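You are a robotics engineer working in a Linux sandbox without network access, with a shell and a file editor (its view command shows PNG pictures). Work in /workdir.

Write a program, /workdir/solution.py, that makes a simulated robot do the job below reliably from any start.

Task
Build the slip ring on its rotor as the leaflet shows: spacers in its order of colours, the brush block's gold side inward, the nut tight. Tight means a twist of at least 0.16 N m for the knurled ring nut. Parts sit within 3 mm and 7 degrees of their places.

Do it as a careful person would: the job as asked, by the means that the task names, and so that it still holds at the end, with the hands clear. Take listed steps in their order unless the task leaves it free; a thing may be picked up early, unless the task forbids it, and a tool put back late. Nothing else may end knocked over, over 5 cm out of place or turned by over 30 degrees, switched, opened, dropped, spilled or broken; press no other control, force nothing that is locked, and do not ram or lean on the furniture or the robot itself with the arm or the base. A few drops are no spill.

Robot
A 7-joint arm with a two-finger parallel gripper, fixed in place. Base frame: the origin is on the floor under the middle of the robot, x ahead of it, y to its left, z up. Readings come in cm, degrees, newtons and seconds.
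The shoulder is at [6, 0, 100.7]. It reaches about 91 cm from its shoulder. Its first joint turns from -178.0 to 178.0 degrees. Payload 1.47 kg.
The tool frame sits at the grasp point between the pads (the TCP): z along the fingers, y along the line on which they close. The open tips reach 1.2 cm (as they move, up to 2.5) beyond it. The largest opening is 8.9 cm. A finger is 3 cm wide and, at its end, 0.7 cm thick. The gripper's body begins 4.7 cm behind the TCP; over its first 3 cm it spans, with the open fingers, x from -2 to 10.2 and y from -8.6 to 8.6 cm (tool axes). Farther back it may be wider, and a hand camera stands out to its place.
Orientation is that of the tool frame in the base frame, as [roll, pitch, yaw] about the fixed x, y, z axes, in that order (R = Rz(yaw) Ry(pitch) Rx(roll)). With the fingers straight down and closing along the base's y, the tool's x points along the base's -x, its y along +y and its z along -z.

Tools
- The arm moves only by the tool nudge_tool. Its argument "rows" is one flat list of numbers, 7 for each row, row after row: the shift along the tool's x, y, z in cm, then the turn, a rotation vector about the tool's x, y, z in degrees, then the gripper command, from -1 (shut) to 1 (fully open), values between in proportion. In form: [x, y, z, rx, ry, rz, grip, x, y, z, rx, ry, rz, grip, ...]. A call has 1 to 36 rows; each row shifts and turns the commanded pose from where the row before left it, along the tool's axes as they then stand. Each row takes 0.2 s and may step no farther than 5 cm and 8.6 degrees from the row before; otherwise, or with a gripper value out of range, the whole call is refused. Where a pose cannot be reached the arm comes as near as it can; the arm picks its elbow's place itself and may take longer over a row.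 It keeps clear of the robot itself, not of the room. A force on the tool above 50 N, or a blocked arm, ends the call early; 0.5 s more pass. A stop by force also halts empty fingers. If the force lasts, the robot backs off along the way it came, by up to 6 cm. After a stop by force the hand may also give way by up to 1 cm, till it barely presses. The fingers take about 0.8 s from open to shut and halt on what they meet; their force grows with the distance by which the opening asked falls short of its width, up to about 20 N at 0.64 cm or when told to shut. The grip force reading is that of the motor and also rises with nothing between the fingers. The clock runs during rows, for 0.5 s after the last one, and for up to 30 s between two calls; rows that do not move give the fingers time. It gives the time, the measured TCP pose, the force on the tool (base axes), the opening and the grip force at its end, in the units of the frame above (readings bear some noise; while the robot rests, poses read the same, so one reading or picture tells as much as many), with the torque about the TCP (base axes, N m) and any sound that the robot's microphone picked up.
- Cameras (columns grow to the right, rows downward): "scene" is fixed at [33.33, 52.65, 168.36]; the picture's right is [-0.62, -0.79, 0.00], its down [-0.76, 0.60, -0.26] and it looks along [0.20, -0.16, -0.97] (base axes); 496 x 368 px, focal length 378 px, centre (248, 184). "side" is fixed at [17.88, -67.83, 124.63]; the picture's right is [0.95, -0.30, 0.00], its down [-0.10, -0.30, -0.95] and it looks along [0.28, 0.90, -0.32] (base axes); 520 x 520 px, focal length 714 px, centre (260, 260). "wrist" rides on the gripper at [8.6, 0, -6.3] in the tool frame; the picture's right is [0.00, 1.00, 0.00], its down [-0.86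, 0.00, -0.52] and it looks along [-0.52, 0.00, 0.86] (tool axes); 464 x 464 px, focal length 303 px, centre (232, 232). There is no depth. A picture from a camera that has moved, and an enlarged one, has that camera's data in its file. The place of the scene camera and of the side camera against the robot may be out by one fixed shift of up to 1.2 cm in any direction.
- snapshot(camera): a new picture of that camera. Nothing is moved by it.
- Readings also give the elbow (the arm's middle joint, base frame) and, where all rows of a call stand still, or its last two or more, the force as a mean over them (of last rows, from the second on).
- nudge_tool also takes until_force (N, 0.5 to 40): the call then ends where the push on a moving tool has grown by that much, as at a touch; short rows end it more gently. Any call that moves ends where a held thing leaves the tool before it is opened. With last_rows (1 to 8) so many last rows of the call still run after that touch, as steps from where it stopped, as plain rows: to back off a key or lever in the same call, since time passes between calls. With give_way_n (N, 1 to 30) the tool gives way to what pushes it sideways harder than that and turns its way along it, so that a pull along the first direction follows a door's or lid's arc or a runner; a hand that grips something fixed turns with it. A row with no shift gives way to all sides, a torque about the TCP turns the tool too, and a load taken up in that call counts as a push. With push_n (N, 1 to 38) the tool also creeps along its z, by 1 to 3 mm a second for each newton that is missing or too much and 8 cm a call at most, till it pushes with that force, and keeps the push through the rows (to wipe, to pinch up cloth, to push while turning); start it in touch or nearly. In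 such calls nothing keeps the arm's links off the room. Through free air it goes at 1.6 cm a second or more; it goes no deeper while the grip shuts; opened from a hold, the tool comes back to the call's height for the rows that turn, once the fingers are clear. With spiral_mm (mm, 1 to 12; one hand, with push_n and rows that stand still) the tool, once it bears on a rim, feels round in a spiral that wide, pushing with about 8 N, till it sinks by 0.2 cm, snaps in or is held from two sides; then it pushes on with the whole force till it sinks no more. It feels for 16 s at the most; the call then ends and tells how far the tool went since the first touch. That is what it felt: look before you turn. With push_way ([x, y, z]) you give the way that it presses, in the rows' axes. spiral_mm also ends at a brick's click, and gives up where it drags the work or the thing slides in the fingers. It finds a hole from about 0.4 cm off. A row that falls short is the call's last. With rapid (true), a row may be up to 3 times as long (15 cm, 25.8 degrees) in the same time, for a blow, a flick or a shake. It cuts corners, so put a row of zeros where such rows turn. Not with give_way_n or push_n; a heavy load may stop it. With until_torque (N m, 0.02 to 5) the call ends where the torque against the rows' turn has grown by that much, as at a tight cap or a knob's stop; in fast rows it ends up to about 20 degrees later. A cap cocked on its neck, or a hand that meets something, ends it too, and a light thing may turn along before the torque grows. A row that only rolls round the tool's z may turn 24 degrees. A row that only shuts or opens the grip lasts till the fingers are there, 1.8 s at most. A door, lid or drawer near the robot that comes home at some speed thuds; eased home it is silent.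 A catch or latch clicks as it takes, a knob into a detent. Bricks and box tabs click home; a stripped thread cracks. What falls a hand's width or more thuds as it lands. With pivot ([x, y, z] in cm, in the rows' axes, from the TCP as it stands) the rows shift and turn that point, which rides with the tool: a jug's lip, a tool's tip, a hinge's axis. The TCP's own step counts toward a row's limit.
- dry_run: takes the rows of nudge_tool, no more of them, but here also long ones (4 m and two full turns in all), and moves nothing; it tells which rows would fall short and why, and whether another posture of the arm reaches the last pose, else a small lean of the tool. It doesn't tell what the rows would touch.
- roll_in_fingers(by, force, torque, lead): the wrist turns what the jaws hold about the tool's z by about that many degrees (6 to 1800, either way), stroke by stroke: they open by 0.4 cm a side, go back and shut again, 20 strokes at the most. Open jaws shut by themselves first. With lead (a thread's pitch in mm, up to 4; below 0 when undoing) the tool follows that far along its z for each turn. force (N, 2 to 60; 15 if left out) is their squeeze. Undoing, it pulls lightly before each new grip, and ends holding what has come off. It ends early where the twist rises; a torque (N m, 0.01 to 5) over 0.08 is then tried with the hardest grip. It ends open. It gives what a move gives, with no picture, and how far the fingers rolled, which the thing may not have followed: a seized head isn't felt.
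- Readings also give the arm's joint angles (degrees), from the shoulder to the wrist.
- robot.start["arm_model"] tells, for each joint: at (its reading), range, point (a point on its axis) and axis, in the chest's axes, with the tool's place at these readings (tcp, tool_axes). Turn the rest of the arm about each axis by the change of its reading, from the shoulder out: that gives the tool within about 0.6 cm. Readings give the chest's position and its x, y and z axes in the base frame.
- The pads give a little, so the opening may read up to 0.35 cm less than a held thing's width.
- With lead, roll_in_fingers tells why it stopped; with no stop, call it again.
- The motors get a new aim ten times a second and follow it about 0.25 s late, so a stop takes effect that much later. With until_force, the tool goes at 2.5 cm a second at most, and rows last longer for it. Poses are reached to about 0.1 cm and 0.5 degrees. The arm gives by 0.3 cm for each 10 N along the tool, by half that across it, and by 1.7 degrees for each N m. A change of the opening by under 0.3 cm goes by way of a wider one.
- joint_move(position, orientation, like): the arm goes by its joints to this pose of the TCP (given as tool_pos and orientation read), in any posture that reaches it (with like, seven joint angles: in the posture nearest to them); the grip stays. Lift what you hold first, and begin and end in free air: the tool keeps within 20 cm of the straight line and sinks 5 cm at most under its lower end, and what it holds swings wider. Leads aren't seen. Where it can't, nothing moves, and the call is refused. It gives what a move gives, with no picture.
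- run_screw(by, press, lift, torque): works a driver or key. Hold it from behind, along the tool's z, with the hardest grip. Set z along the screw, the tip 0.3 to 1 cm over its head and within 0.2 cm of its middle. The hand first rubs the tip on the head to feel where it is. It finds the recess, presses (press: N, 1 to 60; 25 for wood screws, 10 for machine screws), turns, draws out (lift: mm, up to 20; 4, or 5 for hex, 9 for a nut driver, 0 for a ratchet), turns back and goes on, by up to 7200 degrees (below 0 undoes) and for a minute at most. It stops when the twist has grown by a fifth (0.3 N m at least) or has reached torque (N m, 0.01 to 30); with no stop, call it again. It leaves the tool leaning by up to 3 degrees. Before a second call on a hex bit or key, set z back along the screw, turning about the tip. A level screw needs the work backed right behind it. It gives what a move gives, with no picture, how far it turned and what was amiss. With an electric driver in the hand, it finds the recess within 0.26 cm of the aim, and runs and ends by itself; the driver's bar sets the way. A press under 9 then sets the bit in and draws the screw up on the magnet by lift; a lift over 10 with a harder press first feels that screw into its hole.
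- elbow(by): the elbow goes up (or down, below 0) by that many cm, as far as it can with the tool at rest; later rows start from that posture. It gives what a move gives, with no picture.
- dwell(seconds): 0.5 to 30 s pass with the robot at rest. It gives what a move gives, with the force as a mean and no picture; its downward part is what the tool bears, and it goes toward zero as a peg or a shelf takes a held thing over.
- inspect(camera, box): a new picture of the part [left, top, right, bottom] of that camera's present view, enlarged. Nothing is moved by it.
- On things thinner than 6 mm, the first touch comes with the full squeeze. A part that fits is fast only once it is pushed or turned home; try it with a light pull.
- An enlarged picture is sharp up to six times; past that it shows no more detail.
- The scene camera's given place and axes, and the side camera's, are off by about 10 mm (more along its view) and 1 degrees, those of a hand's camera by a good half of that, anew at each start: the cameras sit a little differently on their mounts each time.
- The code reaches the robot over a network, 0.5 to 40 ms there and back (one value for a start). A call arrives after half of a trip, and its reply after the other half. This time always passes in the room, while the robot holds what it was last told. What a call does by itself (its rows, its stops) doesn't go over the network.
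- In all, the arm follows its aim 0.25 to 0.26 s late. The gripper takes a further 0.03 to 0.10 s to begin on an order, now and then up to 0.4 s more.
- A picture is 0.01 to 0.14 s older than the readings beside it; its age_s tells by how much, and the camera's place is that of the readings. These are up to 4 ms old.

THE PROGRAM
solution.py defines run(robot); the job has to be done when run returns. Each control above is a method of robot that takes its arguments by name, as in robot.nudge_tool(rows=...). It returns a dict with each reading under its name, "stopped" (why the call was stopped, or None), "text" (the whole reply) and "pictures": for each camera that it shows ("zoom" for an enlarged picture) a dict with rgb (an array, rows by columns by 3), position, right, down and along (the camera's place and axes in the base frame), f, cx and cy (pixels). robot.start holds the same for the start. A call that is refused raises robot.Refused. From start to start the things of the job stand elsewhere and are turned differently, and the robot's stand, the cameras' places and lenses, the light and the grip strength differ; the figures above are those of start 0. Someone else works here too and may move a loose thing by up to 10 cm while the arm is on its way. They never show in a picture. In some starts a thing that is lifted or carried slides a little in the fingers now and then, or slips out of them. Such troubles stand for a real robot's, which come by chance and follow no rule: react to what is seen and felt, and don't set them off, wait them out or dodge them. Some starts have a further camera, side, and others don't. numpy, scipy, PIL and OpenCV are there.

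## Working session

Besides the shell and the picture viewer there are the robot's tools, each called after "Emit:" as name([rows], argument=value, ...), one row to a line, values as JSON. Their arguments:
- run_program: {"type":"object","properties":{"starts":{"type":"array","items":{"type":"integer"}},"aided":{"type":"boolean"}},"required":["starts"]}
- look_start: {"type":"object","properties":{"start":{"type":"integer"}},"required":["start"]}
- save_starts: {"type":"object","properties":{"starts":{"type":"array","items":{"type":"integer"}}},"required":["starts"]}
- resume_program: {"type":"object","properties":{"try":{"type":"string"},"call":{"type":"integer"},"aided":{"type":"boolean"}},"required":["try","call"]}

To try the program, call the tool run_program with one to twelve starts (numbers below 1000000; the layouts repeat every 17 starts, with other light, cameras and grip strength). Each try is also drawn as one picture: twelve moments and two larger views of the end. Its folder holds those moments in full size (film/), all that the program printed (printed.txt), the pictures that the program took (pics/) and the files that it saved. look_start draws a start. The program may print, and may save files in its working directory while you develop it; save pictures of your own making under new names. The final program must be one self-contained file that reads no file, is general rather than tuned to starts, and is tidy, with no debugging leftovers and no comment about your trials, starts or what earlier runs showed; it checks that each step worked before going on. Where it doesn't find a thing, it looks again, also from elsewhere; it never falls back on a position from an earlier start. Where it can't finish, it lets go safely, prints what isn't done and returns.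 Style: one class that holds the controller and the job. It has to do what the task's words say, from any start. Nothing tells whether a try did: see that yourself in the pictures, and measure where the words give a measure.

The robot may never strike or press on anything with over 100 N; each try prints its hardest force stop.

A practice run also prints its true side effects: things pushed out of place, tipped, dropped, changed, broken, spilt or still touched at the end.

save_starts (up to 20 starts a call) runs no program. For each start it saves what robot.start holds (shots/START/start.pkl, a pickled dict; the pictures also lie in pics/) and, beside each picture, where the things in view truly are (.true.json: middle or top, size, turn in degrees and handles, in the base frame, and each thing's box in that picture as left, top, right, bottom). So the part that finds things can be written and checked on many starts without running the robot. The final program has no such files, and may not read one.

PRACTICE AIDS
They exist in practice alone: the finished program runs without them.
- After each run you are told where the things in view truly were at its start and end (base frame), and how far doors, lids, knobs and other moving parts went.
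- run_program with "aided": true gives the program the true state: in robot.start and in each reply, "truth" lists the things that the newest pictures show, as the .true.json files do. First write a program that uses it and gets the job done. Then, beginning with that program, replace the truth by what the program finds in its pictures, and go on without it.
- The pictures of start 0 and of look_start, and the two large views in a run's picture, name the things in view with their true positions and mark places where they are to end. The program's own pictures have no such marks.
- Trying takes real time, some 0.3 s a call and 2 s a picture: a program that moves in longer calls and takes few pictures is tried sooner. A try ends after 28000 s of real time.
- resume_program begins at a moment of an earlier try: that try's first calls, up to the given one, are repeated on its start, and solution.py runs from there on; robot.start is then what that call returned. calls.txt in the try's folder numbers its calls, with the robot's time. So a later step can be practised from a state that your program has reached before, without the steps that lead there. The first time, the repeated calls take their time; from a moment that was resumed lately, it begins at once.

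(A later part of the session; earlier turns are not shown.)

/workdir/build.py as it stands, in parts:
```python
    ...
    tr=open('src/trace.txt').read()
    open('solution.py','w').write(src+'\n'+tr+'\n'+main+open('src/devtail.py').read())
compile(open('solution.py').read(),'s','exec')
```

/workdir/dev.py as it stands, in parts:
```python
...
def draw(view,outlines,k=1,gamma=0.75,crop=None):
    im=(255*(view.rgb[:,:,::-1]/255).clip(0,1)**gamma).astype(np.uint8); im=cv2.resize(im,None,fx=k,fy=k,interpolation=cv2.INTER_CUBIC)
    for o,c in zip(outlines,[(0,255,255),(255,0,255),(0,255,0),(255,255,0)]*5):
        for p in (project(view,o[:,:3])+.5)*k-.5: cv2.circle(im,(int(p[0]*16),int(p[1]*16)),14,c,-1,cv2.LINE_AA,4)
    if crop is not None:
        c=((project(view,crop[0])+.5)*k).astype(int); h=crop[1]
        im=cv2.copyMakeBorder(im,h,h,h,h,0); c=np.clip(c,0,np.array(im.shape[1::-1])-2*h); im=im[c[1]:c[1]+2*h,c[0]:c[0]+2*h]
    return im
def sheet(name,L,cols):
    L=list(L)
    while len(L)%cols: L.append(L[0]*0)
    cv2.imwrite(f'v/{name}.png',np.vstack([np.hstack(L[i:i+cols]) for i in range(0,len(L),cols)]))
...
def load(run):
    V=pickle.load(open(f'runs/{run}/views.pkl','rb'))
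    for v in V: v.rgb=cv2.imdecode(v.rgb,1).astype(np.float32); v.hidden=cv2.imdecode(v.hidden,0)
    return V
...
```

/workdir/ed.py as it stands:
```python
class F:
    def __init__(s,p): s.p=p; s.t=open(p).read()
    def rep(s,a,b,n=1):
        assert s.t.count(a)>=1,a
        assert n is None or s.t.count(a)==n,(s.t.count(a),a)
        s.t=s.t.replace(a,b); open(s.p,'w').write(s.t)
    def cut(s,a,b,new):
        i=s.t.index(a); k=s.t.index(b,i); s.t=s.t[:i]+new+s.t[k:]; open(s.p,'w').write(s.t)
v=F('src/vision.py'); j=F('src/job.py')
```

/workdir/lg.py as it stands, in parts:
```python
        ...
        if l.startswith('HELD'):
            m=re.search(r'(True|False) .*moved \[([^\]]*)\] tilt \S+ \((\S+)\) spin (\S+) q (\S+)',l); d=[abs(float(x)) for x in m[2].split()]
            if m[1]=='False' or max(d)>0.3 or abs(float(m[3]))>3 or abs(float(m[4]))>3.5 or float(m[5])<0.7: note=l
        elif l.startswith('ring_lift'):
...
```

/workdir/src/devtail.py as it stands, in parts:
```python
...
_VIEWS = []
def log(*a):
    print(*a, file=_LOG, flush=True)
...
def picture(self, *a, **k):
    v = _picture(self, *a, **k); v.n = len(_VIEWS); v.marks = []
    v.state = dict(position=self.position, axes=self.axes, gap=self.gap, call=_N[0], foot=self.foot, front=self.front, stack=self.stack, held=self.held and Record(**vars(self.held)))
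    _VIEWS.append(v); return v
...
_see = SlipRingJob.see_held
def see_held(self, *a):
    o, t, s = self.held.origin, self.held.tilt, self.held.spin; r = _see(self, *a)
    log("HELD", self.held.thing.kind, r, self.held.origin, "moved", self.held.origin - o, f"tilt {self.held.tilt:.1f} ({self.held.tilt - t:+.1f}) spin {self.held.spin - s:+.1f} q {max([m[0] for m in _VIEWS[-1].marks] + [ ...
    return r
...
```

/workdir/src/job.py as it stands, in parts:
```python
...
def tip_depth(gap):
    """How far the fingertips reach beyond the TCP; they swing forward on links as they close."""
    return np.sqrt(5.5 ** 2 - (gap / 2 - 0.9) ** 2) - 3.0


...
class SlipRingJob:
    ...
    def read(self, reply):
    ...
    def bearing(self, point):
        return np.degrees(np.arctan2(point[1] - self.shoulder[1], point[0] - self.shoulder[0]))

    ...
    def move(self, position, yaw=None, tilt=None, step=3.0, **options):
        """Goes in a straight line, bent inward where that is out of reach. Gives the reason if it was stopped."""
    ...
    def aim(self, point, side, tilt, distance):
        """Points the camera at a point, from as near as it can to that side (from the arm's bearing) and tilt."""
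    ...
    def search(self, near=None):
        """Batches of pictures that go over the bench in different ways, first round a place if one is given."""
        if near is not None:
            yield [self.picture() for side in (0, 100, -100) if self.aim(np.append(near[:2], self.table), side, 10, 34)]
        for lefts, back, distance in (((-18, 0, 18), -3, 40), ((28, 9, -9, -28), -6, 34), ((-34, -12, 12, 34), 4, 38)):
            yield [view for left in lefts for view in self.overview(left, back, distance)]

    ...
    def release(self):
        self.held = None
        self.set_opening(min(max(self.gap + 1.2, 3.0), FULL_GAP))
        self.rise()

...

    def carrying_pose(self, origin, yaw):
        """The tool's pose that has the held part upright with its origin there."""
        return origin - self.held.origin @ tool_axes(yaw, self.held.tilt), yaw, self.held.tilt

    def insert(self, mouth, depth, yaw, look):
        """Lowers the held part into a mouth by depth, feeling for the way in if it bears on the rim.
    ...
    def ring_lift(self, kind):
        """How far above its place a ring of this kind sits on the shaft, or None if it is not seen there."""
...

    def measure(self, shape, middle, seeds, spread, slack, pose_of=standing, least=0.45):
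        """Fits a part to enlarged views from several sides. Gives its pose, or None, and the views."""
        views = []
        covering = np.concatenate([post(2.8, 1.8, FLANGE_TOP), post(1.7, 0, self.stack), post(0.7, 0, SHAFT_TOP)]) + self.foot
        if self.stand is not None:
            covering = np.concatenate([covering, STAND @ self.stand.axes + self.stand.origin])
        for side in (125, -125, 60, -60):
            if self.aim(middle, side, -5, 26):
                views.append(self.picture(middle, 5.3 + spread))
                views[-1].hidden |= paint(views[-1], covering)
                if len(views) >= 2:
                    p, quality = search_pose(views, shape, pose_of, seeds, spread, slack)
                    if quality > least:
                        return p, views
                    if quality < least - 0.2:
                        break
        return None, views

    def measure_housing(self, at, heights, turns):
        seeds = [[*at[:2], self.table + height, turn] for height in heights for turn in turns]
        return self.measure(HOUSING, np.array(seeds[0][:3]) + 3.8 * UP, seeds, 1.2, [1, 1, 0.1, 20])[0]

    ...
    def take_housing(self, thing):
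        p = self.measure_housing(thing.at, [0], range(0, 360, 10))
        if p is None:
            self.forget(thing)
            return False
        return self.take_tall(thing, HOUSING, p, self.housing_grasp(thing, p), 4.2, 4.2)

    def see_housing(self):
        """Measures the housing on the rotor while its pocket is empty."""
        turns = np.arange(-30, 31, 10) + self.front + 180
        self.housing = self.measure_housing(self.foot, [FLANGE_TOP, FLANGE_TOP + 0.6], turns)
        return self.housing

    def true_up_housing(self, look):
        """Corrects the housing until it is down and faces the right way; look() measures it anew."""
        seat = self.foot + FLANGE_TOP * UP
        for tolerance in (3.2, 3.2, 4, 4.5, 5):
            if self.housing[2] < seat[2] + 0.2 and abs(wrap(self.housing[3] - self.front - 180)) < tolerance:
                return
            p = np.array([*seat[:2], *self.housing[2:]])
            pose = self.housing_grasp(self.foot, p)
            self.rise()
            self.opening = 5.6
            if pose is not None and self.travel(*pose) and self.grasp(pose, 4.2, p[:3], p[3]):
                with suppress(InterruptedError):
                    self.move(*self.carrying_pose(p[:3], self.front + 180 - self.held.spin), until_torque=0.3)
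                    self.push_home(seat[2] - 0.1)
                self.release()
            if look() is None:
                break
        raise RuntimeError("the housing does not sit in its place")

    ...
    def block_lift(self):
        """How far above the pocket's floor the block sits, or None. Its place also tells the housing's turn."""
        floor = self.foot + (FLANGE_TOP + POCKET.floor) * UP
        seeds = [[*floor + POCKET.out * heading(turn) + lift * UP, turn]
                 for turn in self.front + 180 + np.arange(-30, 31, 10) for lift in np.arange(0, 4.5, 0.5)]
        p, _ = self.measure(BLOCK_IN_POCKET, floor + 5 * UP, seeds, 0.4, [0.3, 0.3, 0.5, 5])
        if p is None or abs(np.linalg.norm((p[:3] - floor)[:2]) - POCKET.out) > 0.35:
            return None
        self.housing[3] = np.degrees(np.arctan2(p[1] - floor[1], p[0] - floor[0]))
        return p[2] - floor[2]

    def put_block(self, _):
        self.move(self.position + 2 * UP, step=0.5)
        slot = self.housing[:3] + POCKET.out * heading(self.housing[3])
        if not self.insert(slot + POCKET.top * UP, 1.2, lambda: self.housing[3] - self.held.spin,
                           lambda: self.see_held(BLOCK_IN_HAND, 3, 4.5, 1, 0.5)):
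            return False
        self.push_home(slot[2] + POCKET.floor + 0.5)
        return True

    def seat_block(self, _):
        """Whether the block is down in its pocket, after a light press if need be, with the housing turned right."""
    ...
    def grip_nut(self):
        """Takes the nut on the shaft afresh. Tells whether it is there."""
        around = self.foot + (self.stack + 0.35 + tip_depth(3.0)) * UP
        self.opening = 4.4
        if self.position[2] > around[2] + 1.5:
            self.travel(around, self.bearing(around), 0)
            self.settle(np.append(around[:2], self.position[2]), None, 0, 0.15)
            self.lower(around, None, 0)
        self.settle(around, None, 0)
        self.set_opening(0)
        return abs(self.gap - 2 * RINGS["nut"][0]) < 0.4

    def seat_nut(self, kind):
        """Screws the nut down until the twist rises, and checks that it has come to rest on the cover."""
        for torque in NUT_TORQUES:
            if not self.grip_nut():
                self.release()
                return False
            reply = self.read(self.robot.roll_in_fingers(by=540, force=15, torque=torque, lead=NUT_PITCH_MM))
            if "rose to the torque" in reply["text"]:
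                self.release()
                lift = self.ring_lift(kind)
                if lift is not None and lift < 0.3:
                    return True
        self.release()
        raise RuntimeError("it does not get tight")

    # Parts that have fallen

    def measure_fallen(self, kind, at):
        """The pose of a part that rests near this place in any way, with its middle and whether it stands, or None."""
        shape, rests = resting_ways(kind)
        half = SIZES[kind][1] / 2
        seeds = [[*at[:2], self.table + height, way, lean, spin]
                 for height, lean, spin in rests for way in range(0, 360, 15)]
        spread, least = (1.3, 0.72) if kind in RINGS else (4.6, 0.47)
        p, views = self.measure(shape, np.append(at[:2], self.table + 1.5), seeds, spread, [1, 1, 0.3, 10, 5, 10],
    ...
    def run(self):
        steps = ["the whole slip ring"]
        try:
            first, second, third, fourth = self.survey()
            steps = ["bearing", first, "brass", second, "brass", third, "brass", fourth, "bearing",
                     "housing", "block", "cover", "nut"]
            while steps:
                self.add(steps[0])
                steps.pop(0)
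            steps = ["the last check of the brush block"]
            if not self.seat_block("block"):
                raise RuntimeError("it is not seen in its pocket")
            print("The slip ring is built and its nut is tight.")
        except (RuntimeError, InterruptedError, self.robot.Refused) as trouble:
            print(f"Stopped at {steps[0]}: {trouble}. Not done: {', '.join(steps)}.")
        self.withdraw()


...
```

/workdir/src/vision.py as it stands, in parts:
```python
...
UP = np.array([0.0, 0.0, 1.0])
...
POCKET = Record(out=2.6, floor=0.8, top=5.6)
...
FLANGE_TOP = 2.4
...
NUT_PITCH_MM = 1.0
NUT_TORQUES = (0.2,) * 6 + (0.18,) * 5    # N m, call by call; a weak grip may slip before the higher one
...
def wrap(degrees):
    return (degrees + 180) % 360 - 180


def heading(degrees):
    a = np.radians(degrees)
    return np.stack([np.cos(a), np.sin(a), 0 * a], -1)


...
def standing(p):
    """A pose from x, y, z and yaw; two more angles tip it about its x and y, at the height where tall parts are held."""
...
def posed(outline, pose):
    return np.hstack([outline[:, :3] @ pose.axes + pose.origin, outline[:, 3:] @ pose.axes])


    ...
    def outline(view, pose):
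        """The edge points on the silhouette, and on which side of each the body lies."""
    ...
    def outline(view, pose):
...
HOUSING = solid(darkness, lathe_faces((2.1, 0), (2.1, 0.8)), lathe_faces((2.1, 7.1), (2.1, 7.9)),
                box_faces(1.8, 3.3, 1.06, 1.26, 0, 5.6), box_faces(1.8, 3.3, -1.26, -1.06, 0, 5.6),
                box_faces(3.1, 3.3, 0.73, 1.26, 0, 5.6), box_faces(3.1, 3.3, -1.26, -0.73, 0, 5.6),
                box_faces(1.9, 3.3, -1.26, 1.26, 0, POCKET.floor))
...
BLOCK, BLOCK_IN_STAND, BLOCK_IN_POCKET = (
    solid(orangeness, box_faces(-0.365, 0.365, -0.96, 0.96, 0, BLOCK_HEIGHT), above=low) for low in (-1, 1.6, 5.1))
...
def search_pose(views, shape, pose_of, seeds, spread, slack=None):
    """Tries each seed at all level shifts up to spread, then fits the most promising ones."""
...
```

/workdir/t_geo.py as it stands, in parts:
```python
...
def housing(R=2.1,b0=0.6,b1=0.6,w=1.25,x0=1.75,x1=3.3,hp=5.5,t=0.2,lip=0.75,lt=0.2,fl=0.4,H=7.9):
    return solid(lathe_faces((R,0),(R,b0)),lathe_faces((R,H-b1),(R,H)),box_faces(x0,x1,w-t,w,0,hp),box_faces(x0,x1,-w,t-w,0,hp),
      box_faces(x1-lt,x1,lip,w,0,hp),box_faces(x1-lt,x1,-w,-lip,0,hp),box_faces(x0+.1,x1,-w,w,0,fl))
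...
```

View /workdir/v/a.png

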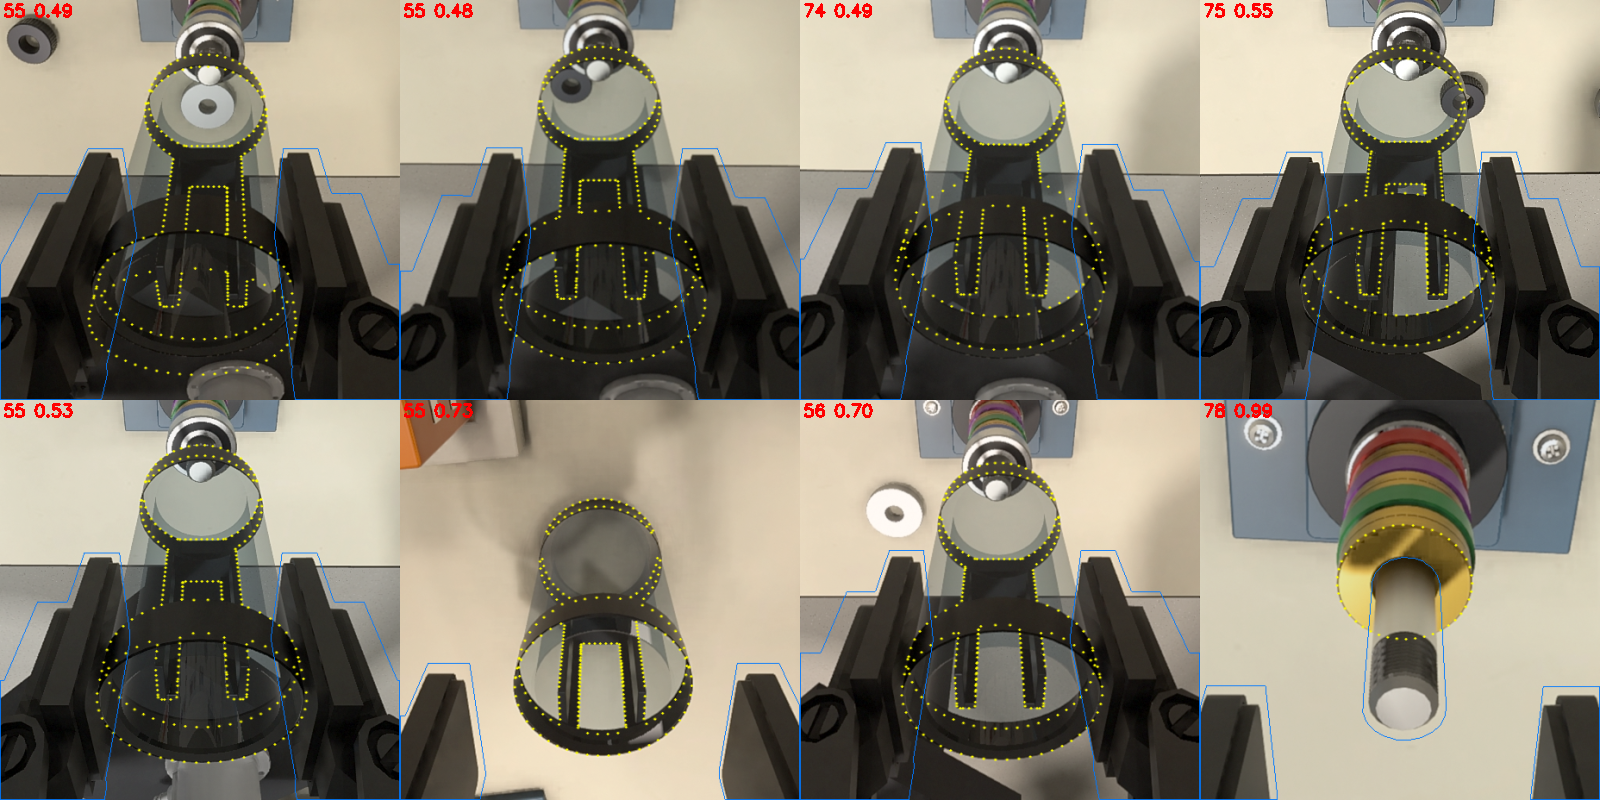

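```bash
cd /workdir && sed -n '496,530p' runs/026_start304/log.txt | sed -E 's/.push_way[^}]*//; s/ j\[[^]]*\]//' | cut -c1-200; for r in runs/02[56]*; do grep -B2 "HELD housing" $r/log.txt | grep search | sed -E 's/.* ([-0-9.]+) *\], ([0-9.]+)\)/\1:\2/' | tr '\n' ' '; echo -n "| "; done; echo; for s in 301:330,339 303:429,438 310:336,345; do sed -n "${s#*:}p" runs/026_start${s%:*}/log.txt | grep "^  #\|HELD" | sed -E 's/.push_way[^}]*//; s/ j\[[^]]*\]//' | cut -c1-170; echo; done
```

```text
  #281 nudge n5 {'until_force': 5} t513.2 [64.87, 13.16, 81.15] [180.0, 0.2, 17.5] F[-0.8, -0.4, -0.3] gap5.6
lower([64.92 13.08 81.  ], 377.34) -> 0.15
  #282 nudge n1  t514.8 [64.87, 13.16, 81.16] [180.0, 0.2, 17.5] F[0.04, -0.02, 0.23] gap4.19
grasp(([64.92 13.08 81.  ], 377.34, 0), 4.20) -> True
take_tall(<kind=housing at=[64.92 13.08 73.93]>, <>) -> True
take_housing(<kind=housing at=[64.92 13.08 73.93]>) -> True
  #283 nudge n8  t516.9 [64.94, 13.25, 95.51] [180.0, 0.2, 17.5] F[0.6, 1.4, -0.8] gap4.19
  #284 nudge n9  t519.5 [51.87, 34.96, 95.34] [179.9, 0.1, 44.9] F[-0.1, -0.2, -1.4] gap4.19
  #285 inspect view75
search_pose() -> ([ 51.88  35.    88.09 225.06   0.1 ], 0.49)
search_pose() -> ([ 51.73  34.83  87.8  224.9   -1.32], 0.55)
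HELD housing True [-0.18 -0.02  7.54] moved [-0.23 -0.02  0.32] tilt 1.2 (+1.4) spin +0.2 q 0.55
  #286 nudge n1  t521.1 [51.99, 34.99, 95.24] [-179.8, -1.3, 45.1] F[0.8, 0.3, -1.5] gap4.19
  #287 nudge n7 {'until_force': 5} t523.0 [52.14, 34.97, 92.34] [-179.9, -1.3, 45.1] F[0.4, 0.2, 0.1] gap4.19
  #288 nudge n1 {'until_force': 5} t523.8 [52.12, 34.96, 92.19] [-179.9, -1.3, 45.1] F[0.7, 0.3, -0.7] gap4.19
lower([52.04 35.   92.15], 45.03) -> 0.04
  #289 nudge n1  t524.5 [52.01, 35.05, 92.18] [179.7, -1.0, 45.1] F[0.3, 0.1, -1.1] gap4.19
  #290 nudge n13 {'until_force': 4} t526.7 [52.14, 34.99, 91.41] [-179.9, -1.3, 45.1] F[-0.3, -0.9, -0.1] gap4.19 stopped in row 9: the force on the tool changed by as much as was asked; the commanded
lower([52.04 35.   90.3 ], 45.03) -> 1.11
  #291 nudge n4 {'push_n': 8, 'spiral_mm': 3, } t538.6 [51.97, 34.91, 83.56] [-179.6, -4.2, 44.6] F[-0.01, 0.24, 2.73] gap4.19 the tool went since the first touch: [-0.22, -0.12, -7.8]
insert([52.01 35.   84.26], 1.50) -> True
  #292 nudge n1  t539.6 [51.94, 34.88, 83.39] [-179.6, -4.2, 44.7] F[-0.26, -0.29, 1.02] gap5.41
  #293 nudge n4  t540.9 [51.9, 34.9, 90.5] [179.7, -4.2, 44.7] F[-0.2, -0.1, 0.4] gap5.41
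  #294 nudge n17  t544.8 [46.1, 36.92, 95.35] [179.7, 5.0, 162.5] F[-0.1, 0.2, -0.3] gap8.86
  #295 inspect view76
  #296 nudge n36  t552.7 [52.05, 28.71, 95.63] [179.6, 5.1, -88.4] F[-0.4, -0.5, 1.2] gap8.86
  #297 inspect view77
search_pose() -> ([ 52.03  35.08  76.37 224.52], 0.58)
measure(<>, [52.01 35.   80.16]) -> ([ 52.03  35.08  76.37 224.52], (<>, <>))
true_up_housing(see_housing) -> None
add(housing) -> None
  #298 nudge n34  t561.1 [67.84, 33.15, 93.02] [180.0, 10.1, 148.0] F[0.3, 0.3, -0.2] gap8.86
  #299 inspect view78
  #300 nudge n36  t569.0 [72.42, 21.59, 93.17] [-179.8, 10.0, -101.5] F[-0.5, -0.8, -1.7] gap8.86
  #301 inspect view79
0.3:0.68 -1.39:0.70 | -0.1:0.54 0.68:0.58 | -0.:0.54 -4.25:0.52 | -0.1:0.71 -0.34:0.71 | -0.1:0.56 -1.64:0.58 | -0.:0.49 -4.15:0.52 | -0.:0.68 -3.06:0.63 | 0.4:0.60 1.59:0.54 | 0.1:0.52 -1.5:0.53 | 0.1:0.66 -1.34:0.70 | -0.:0.56 1.88:0.52 | 0.1:0.49 -1.32:0.55 | -0.1:0.49 3.18:0.49 | 0.2:0.58 -0.3:0.68 | -0.2:0.63 -0.91:0.62 | 0.1:0.51 -0.4:0.57 | -0.2:0.65 -0.55:0.67 | -0.1:0.61 -4.2:0.59 | 0.2:0.49 -4.14:0.49 | 0.1:0.48 -9.05:0.32 | 
HELD blue True [-0.06  0.01  2.56] moved [-0.01  0.01  0.  ] tilt -0.0 (-0.0) spin +0.0 q 0.96
  #179 nudge n1  t302.3 [37.89, 35.1, 90.71] [-179.8, 0.0, 47.6] F[-0.1, 0.2, -0.2] gap3.01
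  #180 nudge n4 {'until_force': 5} t303.6 [37.92, 34.95, 89.17] [179.7, 0.0, 47.6] F[-1.0, -1.3, 0.6] gap3.01
  #181 nudge n1  t304.4 [37.87, 34.98, 89.18] [-179.8, 0.0, 48.0] F[0.0, -0.3, 0.2] gap3.01
  #182 nudge n12 {'until_force': 4} t306.1 [37.98, 35.05, 88.6] [179.7, 0.0, 48.0] F[0.1, -0.1, 1.1] gap3.01 stopped in row 6: the force on the tool changed by as much as
  #183 nudge n4 {'push_n': 8, 'spiral_mm': 3, } t325.4 [37.9, 35.2, 84.9] [179.7, -0.1, 48.7] F[-0.92, 0.13, 6.94] gap3.01 the tool went since the first touch: [-0.13, 0.

HELD blue True [-0.01  0.06  2.66] moved [-0.02  0.06  0.  ] tilt 0.1 (-0.0) spin -0.0 q 0.97
  #238 nudge n1  t476.6 [28.08, -44.86, 90.88] [179.9, 0.1, -64.0] F[-0.8, -0.6, -0.2] gap2.98
  #239 nudge n4 {'until_force': 5} t477.9 [27.94, -44.91, 89.19] [-179.7, -0.4, -64.0] F[-0.1, 0.4, -0.6] gap2.98
  #240 nudge n1  t478.6 [27.97, -44.76, 89.11] [179.6, -0.4, -63.5] F[-0.2, -1.4, -0.9] gap2.98
  #241 nudge n1  t479.4 [28.03, -44.87, 89.2] [179.9, 0.0, -64.0] F[0.0, -0.5, 0.1] gap2.98
  #242 nudge n12 {'until_force': 4} t481.3 [28.01, -44.87, 88.58] [-179.8, 0.3, -64.0] F[-0.1, 1.1, 0.0] gap2.98 stopped in row 7: the force on the tool changed by as muc
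  #243 nudge n4 {'push_n': 8, 'spiral_mm': 3, } t500.6 [28.17, -44.89, 84.91] [179.9, -0.1, -63.4] F[-1.11, 1.26, 6.94] gap2.98 the tool went since the first touch: [0.13

HELD blue True [-0.01  0.02  2.72] moved [-0.01  0.02  0.  ] tilt 5.1 (+0.0) spin -0.0 q 0.97
  #184 nudge n1  t323.7 [41.2, 45.52, 90.84] [179.8, -5.1, 52.1] F[1.0, -0.3, 0.0] gap3.01
  #185 nudge n4 {'until_force': 5} t325.0 [41.16, 45.46, 89.28] [179.8, -5.0, 52.1] F[0.0, -0.3, 0.0] gap3.01
  #186 nudge n1  t325.8 [41.32, 45.47, 89.31] [-179.7, -5.1, 52.6] F[0.1, 0.0, -0.3] gap3.01
  #187 nudge n12 {'until_force': 4} t327.6 [41.39, 45.49, 88.73] [179.8, -5.1, 52.2] F[-1.1, 0.4, -0.3] gap3.01 stopped in row 6: the force on the tool changed by as much
  #188 nudge n4 {'push_n': 8, 'spiral_mm': 3, } t346.9 [41.3, 45.48, 85.02] [179.9, -5.7, 51.9] F[-1.61, -0.57, 6.86] gap3.01 the tool went since the first touch: [-0.13,
```

```bash
cd /workdir && cat > /tmp/e.py <<'EOF'
from ed import *
j.cut('''    def see_held(self''','''    def carrying_pose(''','''    def fit_held(self, shape, middle, half, turn):
        """One look at the held part. Gives the quality of the fit, then the part's origin, spin and tilt in the hand."""
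        held = self.held
        guess = np.array([*(self.position + held.origin @ self.axes), self.yaw + held.spin, self.tilt - held.tilt])
        view = self.picture(guess[:3] + middle * UP, half)
        level, swung = (search_pose([view], shape, self.held_pose,
                                    [guess + [0, 0, -drop, 0, swing] for drop in (0, 0.3, 0.6, 1) for swing in swings],
                                    0.8 + middle / 5, [0.5, 0.5, 0.3, turn, slack])
                        for swings, slack in (((0,), 0.01), ((-24, -16, -10, -5, 5, 10, 16, 24), 8)))
        p, quality = swung if swung[1] > level[1] + 0.05 + 0.15 * (1 - swung[1]) else level
        origin, ray = self.axes @ (p[:3] - self.position), self.axes @ (p[:3] - view.pos)
        if abs(origin[2] - held.origin[2]) < 0.28:    # one view judges depth too poorly to tell so small a slide
            origin += ray * (held.origin[2] - origin[2]) / ray[2]
        return quality, (origin, p[3] - self.yaw, self.tilt - p[4])

    def see_held(self, shape, middle, half, turn, least):
        """Measures how the part sits between the fingers, where it may have slid, swung or turned.

        If it hardly stands out from what lies behind it, the hand turns to see it against the bench.
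        """
        fits = [self.fit_held(shape, middle, half, turn)]
        for side in (80, -80):
            if fits[-1][0] > least + 0.17:
                break
            self.move(self.position, self.bearing(self.position) + side)
            fits.append(self.fit_held(shape, middle, half, turn))
        quality, state = max(fits, key=lambda fit: fit[0])
        if quality > least:
            self.held.origin, self.held.spin, self.held.tilt = state
        return quality > least

''')
j.rep("pose_of=standing, least=0.45):","pose_of=standing, least=0.45, turned=0):")
j.rep("if self.aim(middle, side, -5, 26):","if self.aim(middle, side + turned, -5, 26):")
j.rep('''    def measure_housing(self, at, heights, turns):
        seeds = [[*at[:2], self.table + height, turn] for height in heights for turn in turns]''','''    def measure_housing(self, at, heights):
        seeds = [[*at[:2], self.table + height, turn] for height in heights for turn in range(0, 360, 10)]''')
j.rep("self.measure_housing(thing.at, [0], range(0, 360, 10))","self.measure_housing(thing.at, [0])")
j.rep('''        turns = np.arange(-30, 31, 10) + self.front + 180
        self.housing = self.measure_housing(self.foot, [FLANGE_TOP, FLANGE_TOP + 0.6], turns)
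        return self.housing
''','''        self.housing = self.measure_housing(self.foot, [FLANGE_TOP, FLANGE_TOP + 0.6])
        return self.housing

    def housing_turn(self):
        """How far the housing's pocket is from facing away from the leaflet."""
        return abs(wrap(self.housing[3] - self.front - 180))
''')
j.rep("and abs(wrap(self.housing[3] - self.front - 180)) < tolerance:","and self.housing_turn() < tolerance:")
j.cut('''        seeds = [[*floor + POCKET.out * heading(turn) + lift''','''    def put_block(''','''        for turned in (0, -90, 90, 180):
            seeds = [[*floor + POCKET.out * heading(turn) + lift * UP, turn]
                     for turn in self.front + 180 + turned + np.arange(-50, 51, 10) for lift in np.arange(0, 4.5, 0.5)]
            p, _ = self.measure(BLOCK_IN_POCKET, floor + 5 * UP, seeds, 0.4, [0.3, 0.3, 0.5, 5], least=0.55, turned=turned)
            if p is not None and abs(np.linalg.norm((p[:3] - floor)[:2]) - POCKET.out) < 0.35:
                self.housing[3] = np.degrees(np.arctan2(p[1] - floor[1], p[0] - floor[0]))
                return p[2] - floor[2]
        return None

''')
j.rep("(self.stack + 0.35 + tip_depth(3.0))","(self.stack + 0.55 + tip_depth(3.0))")
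j.rep('''        """Takes the nut on the shaft afresh. Tells whether it is there."""''','''        """Takes the nut on the shaft afresh, with the fingertips well above the cover. Tells whether it is there."""''')
j.cut('''    def seat_nut(''','''    # Parts that have fallen''','''    def seat_nut(self, kind):
        """Screws the nut down until the twist rises, and checks that it has come to rest on the cover.

        If that has turned the housing, the housing is turned back and the nut is tightened again.
        """
        for torque in NUT_TORQUES:
            if not self.grip_nut():
                self.release()
                return False
            reply = self.read(self.robot.roll_in_fingers(by=540, force=15, torque=torque, lead=NUT_PITCH_MM))
            if "rose to the torque" not in reply["text"]:
                continue
            self.release()
            lift = self.ring_lift(kind)
            if lift is not None and lift < 0.4:
                if self.block_lift() is None:
                    raise RuntimeError("it is tight, but the brush block is no longer seen in its pocket")
                if self.housing_turn() < 4:
                    return True
                self.true_up_housing(self.block_lift)
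        self.release()
        raise RuntimeError("it does not get tight")

''')
j.rep('''            steps = ["the last check of the brush block"]
            if not self.seat_block("block"):
                raise RuntimeError("it is not seen in its pocket")
''','')
t=open('src/devtail.py').read()
t=t.replace('''q {max([m[0] for m in _VIEWS[-1].marks] + [0]):.2f}")''','''looks {len(_VIEWS) - n} q {max([m[0] for v in _VIEWS[n:] for m in v.marks] + [0]):.2f}")''').replace("self.held.spin; r = _see(self, *a)","self.held.spin; n = len(_VIEWS); r = _see(self, *a)")
open('src/devtail.py','w').write(t)
t=open('lg.py').read(); t=t.replace(r"spin (\S+) q (\S+)",r"spin (\S+) .*q (\S+)").replace("float(m[5])<0.7","float(m[5])<0.62"); open('lg.py','w').write(t)
EOF
python3 /tmp/e.py; grep -A2 "^END" runs/026_start303/log.txt
cat > /tmp/h.py <<'EOF'
import sys; sys.path.insert(0,'/workdir')
from dev import *
import re,glob
for run in sorted(glob.glob('runs/02[56]*')):
    V=load(run[5:]); view=0; lines=open(run+'/log.txt').read().split('\n'); out=''
    for i,l in enumerate(lines):
        m=re.search(r'view(\d+)$',l); view=int(m[1]) if m else view
        m=re.match(r'measure\(<>, \[([^\]]*)\]\) -> \((\[[^\]]*\]), \((.*)\)\)',l)
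        if m:
            k=m[3].count('<>'); at=np.array(m[1].split(),float); p=np.array(m[2][1:-1].split(),float); views=V[view-k+1:view+1]; st=views[0].state
            if np.linalg.norm((at-st['foot'])[:2])>0.1: continue
            if lines[i+1].startswith('block_lift'):
                floor=st['foot']+3.2*UP
                seeds=[[*floor+2.6*heading(t)+l*UP,t] for t in st['front']+180+np.arange(-50,51,10) for l in np.arange(0,4.5,.5)]
                x,q=search_pose(views,BLOCK_IN_POCKET,standing,seeds,0.4,[.3,.3,.5,5]); out+=f' B{q:.2f},{np.abs(x-p)[:3].max():.2f}'
            else:
                x,q=search_pose(views,HOUSING,standing,[[*at[:2],st['foot'][2]+h,t] for h in (2.4,3) for t in range(0,360,10)],1.2,[1,1,.1,20]); out+=f' H{q:.2f},{wrap(x[3]-p[3]):.1f}'
    print(run[-3:],out,end=' |')
EOF
python3 /tmp/h.py
```

```text
END foot [ 27.94 -44.88  73.86] front -45.0307202588768 leaflet namespace(origin=array([ 41.83, -54.97,  73.86]), axes=array([[ 0.71, -0.7 , -0.  ],
       [ 0.7 ,  0.71,  0.  ],
       [ 0.  ,  0.  ,  1.  ]])) mount [-0.15  0.53 -0.28 -0.01 -0.11  0.32] real 1017 cpu 95
200  H0.59,0.0 B0.85,0.00 B0.90,0.00 |202  H0.58,0.0 B0.73,0.00 B0.76,0.00 |203  H0.66,-0.0 B0.80,0.00 B0.82,0.00 |204  H0.72,-0.0 B0.90,0.00 B0.90,0.00 |205  H0.58,27.0 B0.84,0.00 B0.77,0.00 |209  H0.51,0.1 B0.92,0.00 B0.80,0.00 |211  H0.65,-0.0 B0.92,0.00 B0.94,0.00 |212  H0.58,0.0 B0.90,0.00 B0.80,0.00 |301  H0.66,-0.0 B0.94,0.00 B0.93,0.00 |302  H0.61,0.0 B0.91,0.00 B0.85,0.00 |303  H0.74,0.0 B0.78,0.00 B0.90,0.00 |304  H0.59,-0.1 B0.81,0.00 B0.92,0.00 B0.88,0.00 B0.92,0.00 |305  H0.64,-0.0 B0.76,0.00 B0.84,0.00 |306  H0.75,-0.0 B0.89,0.00 B0.90,0.00 |307  H0.65,-0.1 B0.81,0.00 B0.76,0.00 |308  H0.55,0.0 B0.92,0.00 B0.91,0.00 |309  H0.60,0.0 B0.80,0.00 B0.74,0.00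 B0.82,0.00 |310  H0.50,5.3 H0.58,-16.0 H0.54,0.5 B0.89,0.00 B0.91,0.00 |311  H0.63,0.0 B0.85,0.00 B0.80,0.00 |312  H0.56,-0.0 B0.87,0.00 B0.87,0.00 |
```

```bash
cd /workdir && cat > /tmp/h.py <<'EOF'
import sys; sys.path.insert(0,'/workdir')
from dev import *
import re,glob
C=[]
for run in sorted(glob.glob('runs/02[56]*')+glob.glob('runs/019*')):
    V=load(run[5:]); view=0; lines=open(run+'/log.txt').read().split('\n'); last=None
    for i,l in enumerate(lines):
        m=re.search(r'view(\d+)$',l); view=int(m[1]) if m else view
        m=re.match(r'measure\(<>, \[([^\]]*)\]\) -> \((\[[^\]]*\]), \((.*)\)\)',l)
        if m:
            k=m[3].count('<>'); at=np.array(m[1].split(),float); p=np.array(m[2][1:-1].split(),float); views=V[view-k+1:view+1]; st=views[0].state
            if len(p)!=4: continue
            on=np.linalg.norm((at-st['foot'])[:2])<0.1
            if lines[i+1].startswith('block_lift'):
                if last is not None and last.block is None: last.block=wrap(np.degrees(np.arctan2(*(p[:3]-st['foot'])[1::-1]))-st['front']-180)
                continue
            for v in views: v.rgb=np.uint8(v.rgb); v.marks=[]
            c=Record(run=run[-3:],on=on,views=views,at=at,p=p,foot=st['foot'],front=st['front'],block=None); C.append(c)
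            if on: last=c
pickle.dump(C,open('data/hous.pkl','wb'))
print([(c.run,round(wrap(c.p[3]-c.front-180),1),c.block and round(c.block,1)) for c in C if c.on])
L=[]
for c in [c for c in C if c.on and c.run in('205','310')][:3]+[c for c in C if c.on and c.run=='209']:
    for v in c.views[:2]:
        v.rgb=np.float32(v.rgb); im=draw(v,[posed(HOUSING.outline(v,standing(c.p))[0],standing(c.p))],1,0.6); k,_=cv2.findContours(v.hidden,cv2.RETR_LIST,cv2.CHAIN_APPROX_NONE); cv2.drawContours(im,k,-1,(255,120,0),1); L.append(im[32:432,32:432])
sheet('a',L,4)
EOF
python3 /tmp/h.py | sed 's/np.float64//g'
```

```text
[('102', (0.5), (3.1)), ('104', (0.3), (0.6)), ('105', (1.4), (2.3)), ('111', (0.6), (0.2)), ('112', (0.3), (-2.5)), ('113', (0.2), (1.9)), ('200', (1.1), (0.4)), ('202', (-1.7), (-2.9)), ('203', (-0.7), (0.7)), ('204', (-0.5), (0.9)), ('205', (-0.4), (-1.0)), ('209', (-0.8), (-2.5)), ('211', (-0.4), (-2.0)), ('212', (0.4), (-1.6)), ('301', (0.4), (-2.2)), ('302', (0.4), (1.1)), ('303', (-0.6), (-3.8)), ('304', (-0.5), (-3.4)), ('305', (0.3), (3.1)), ('306', (-0.6), (-2.5)), ('307', (0.1), (-1.4)), ('308', (-0.3), (-0.1)), ('309', (-0.7), (-1.7)), ('310', (-6.4), None), ('310', (6.3), None), ('310', (-0.9), (-1.9)), ('311', (0.1), (-0.0)), ('312', (-0.8), (-2.1))]
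```

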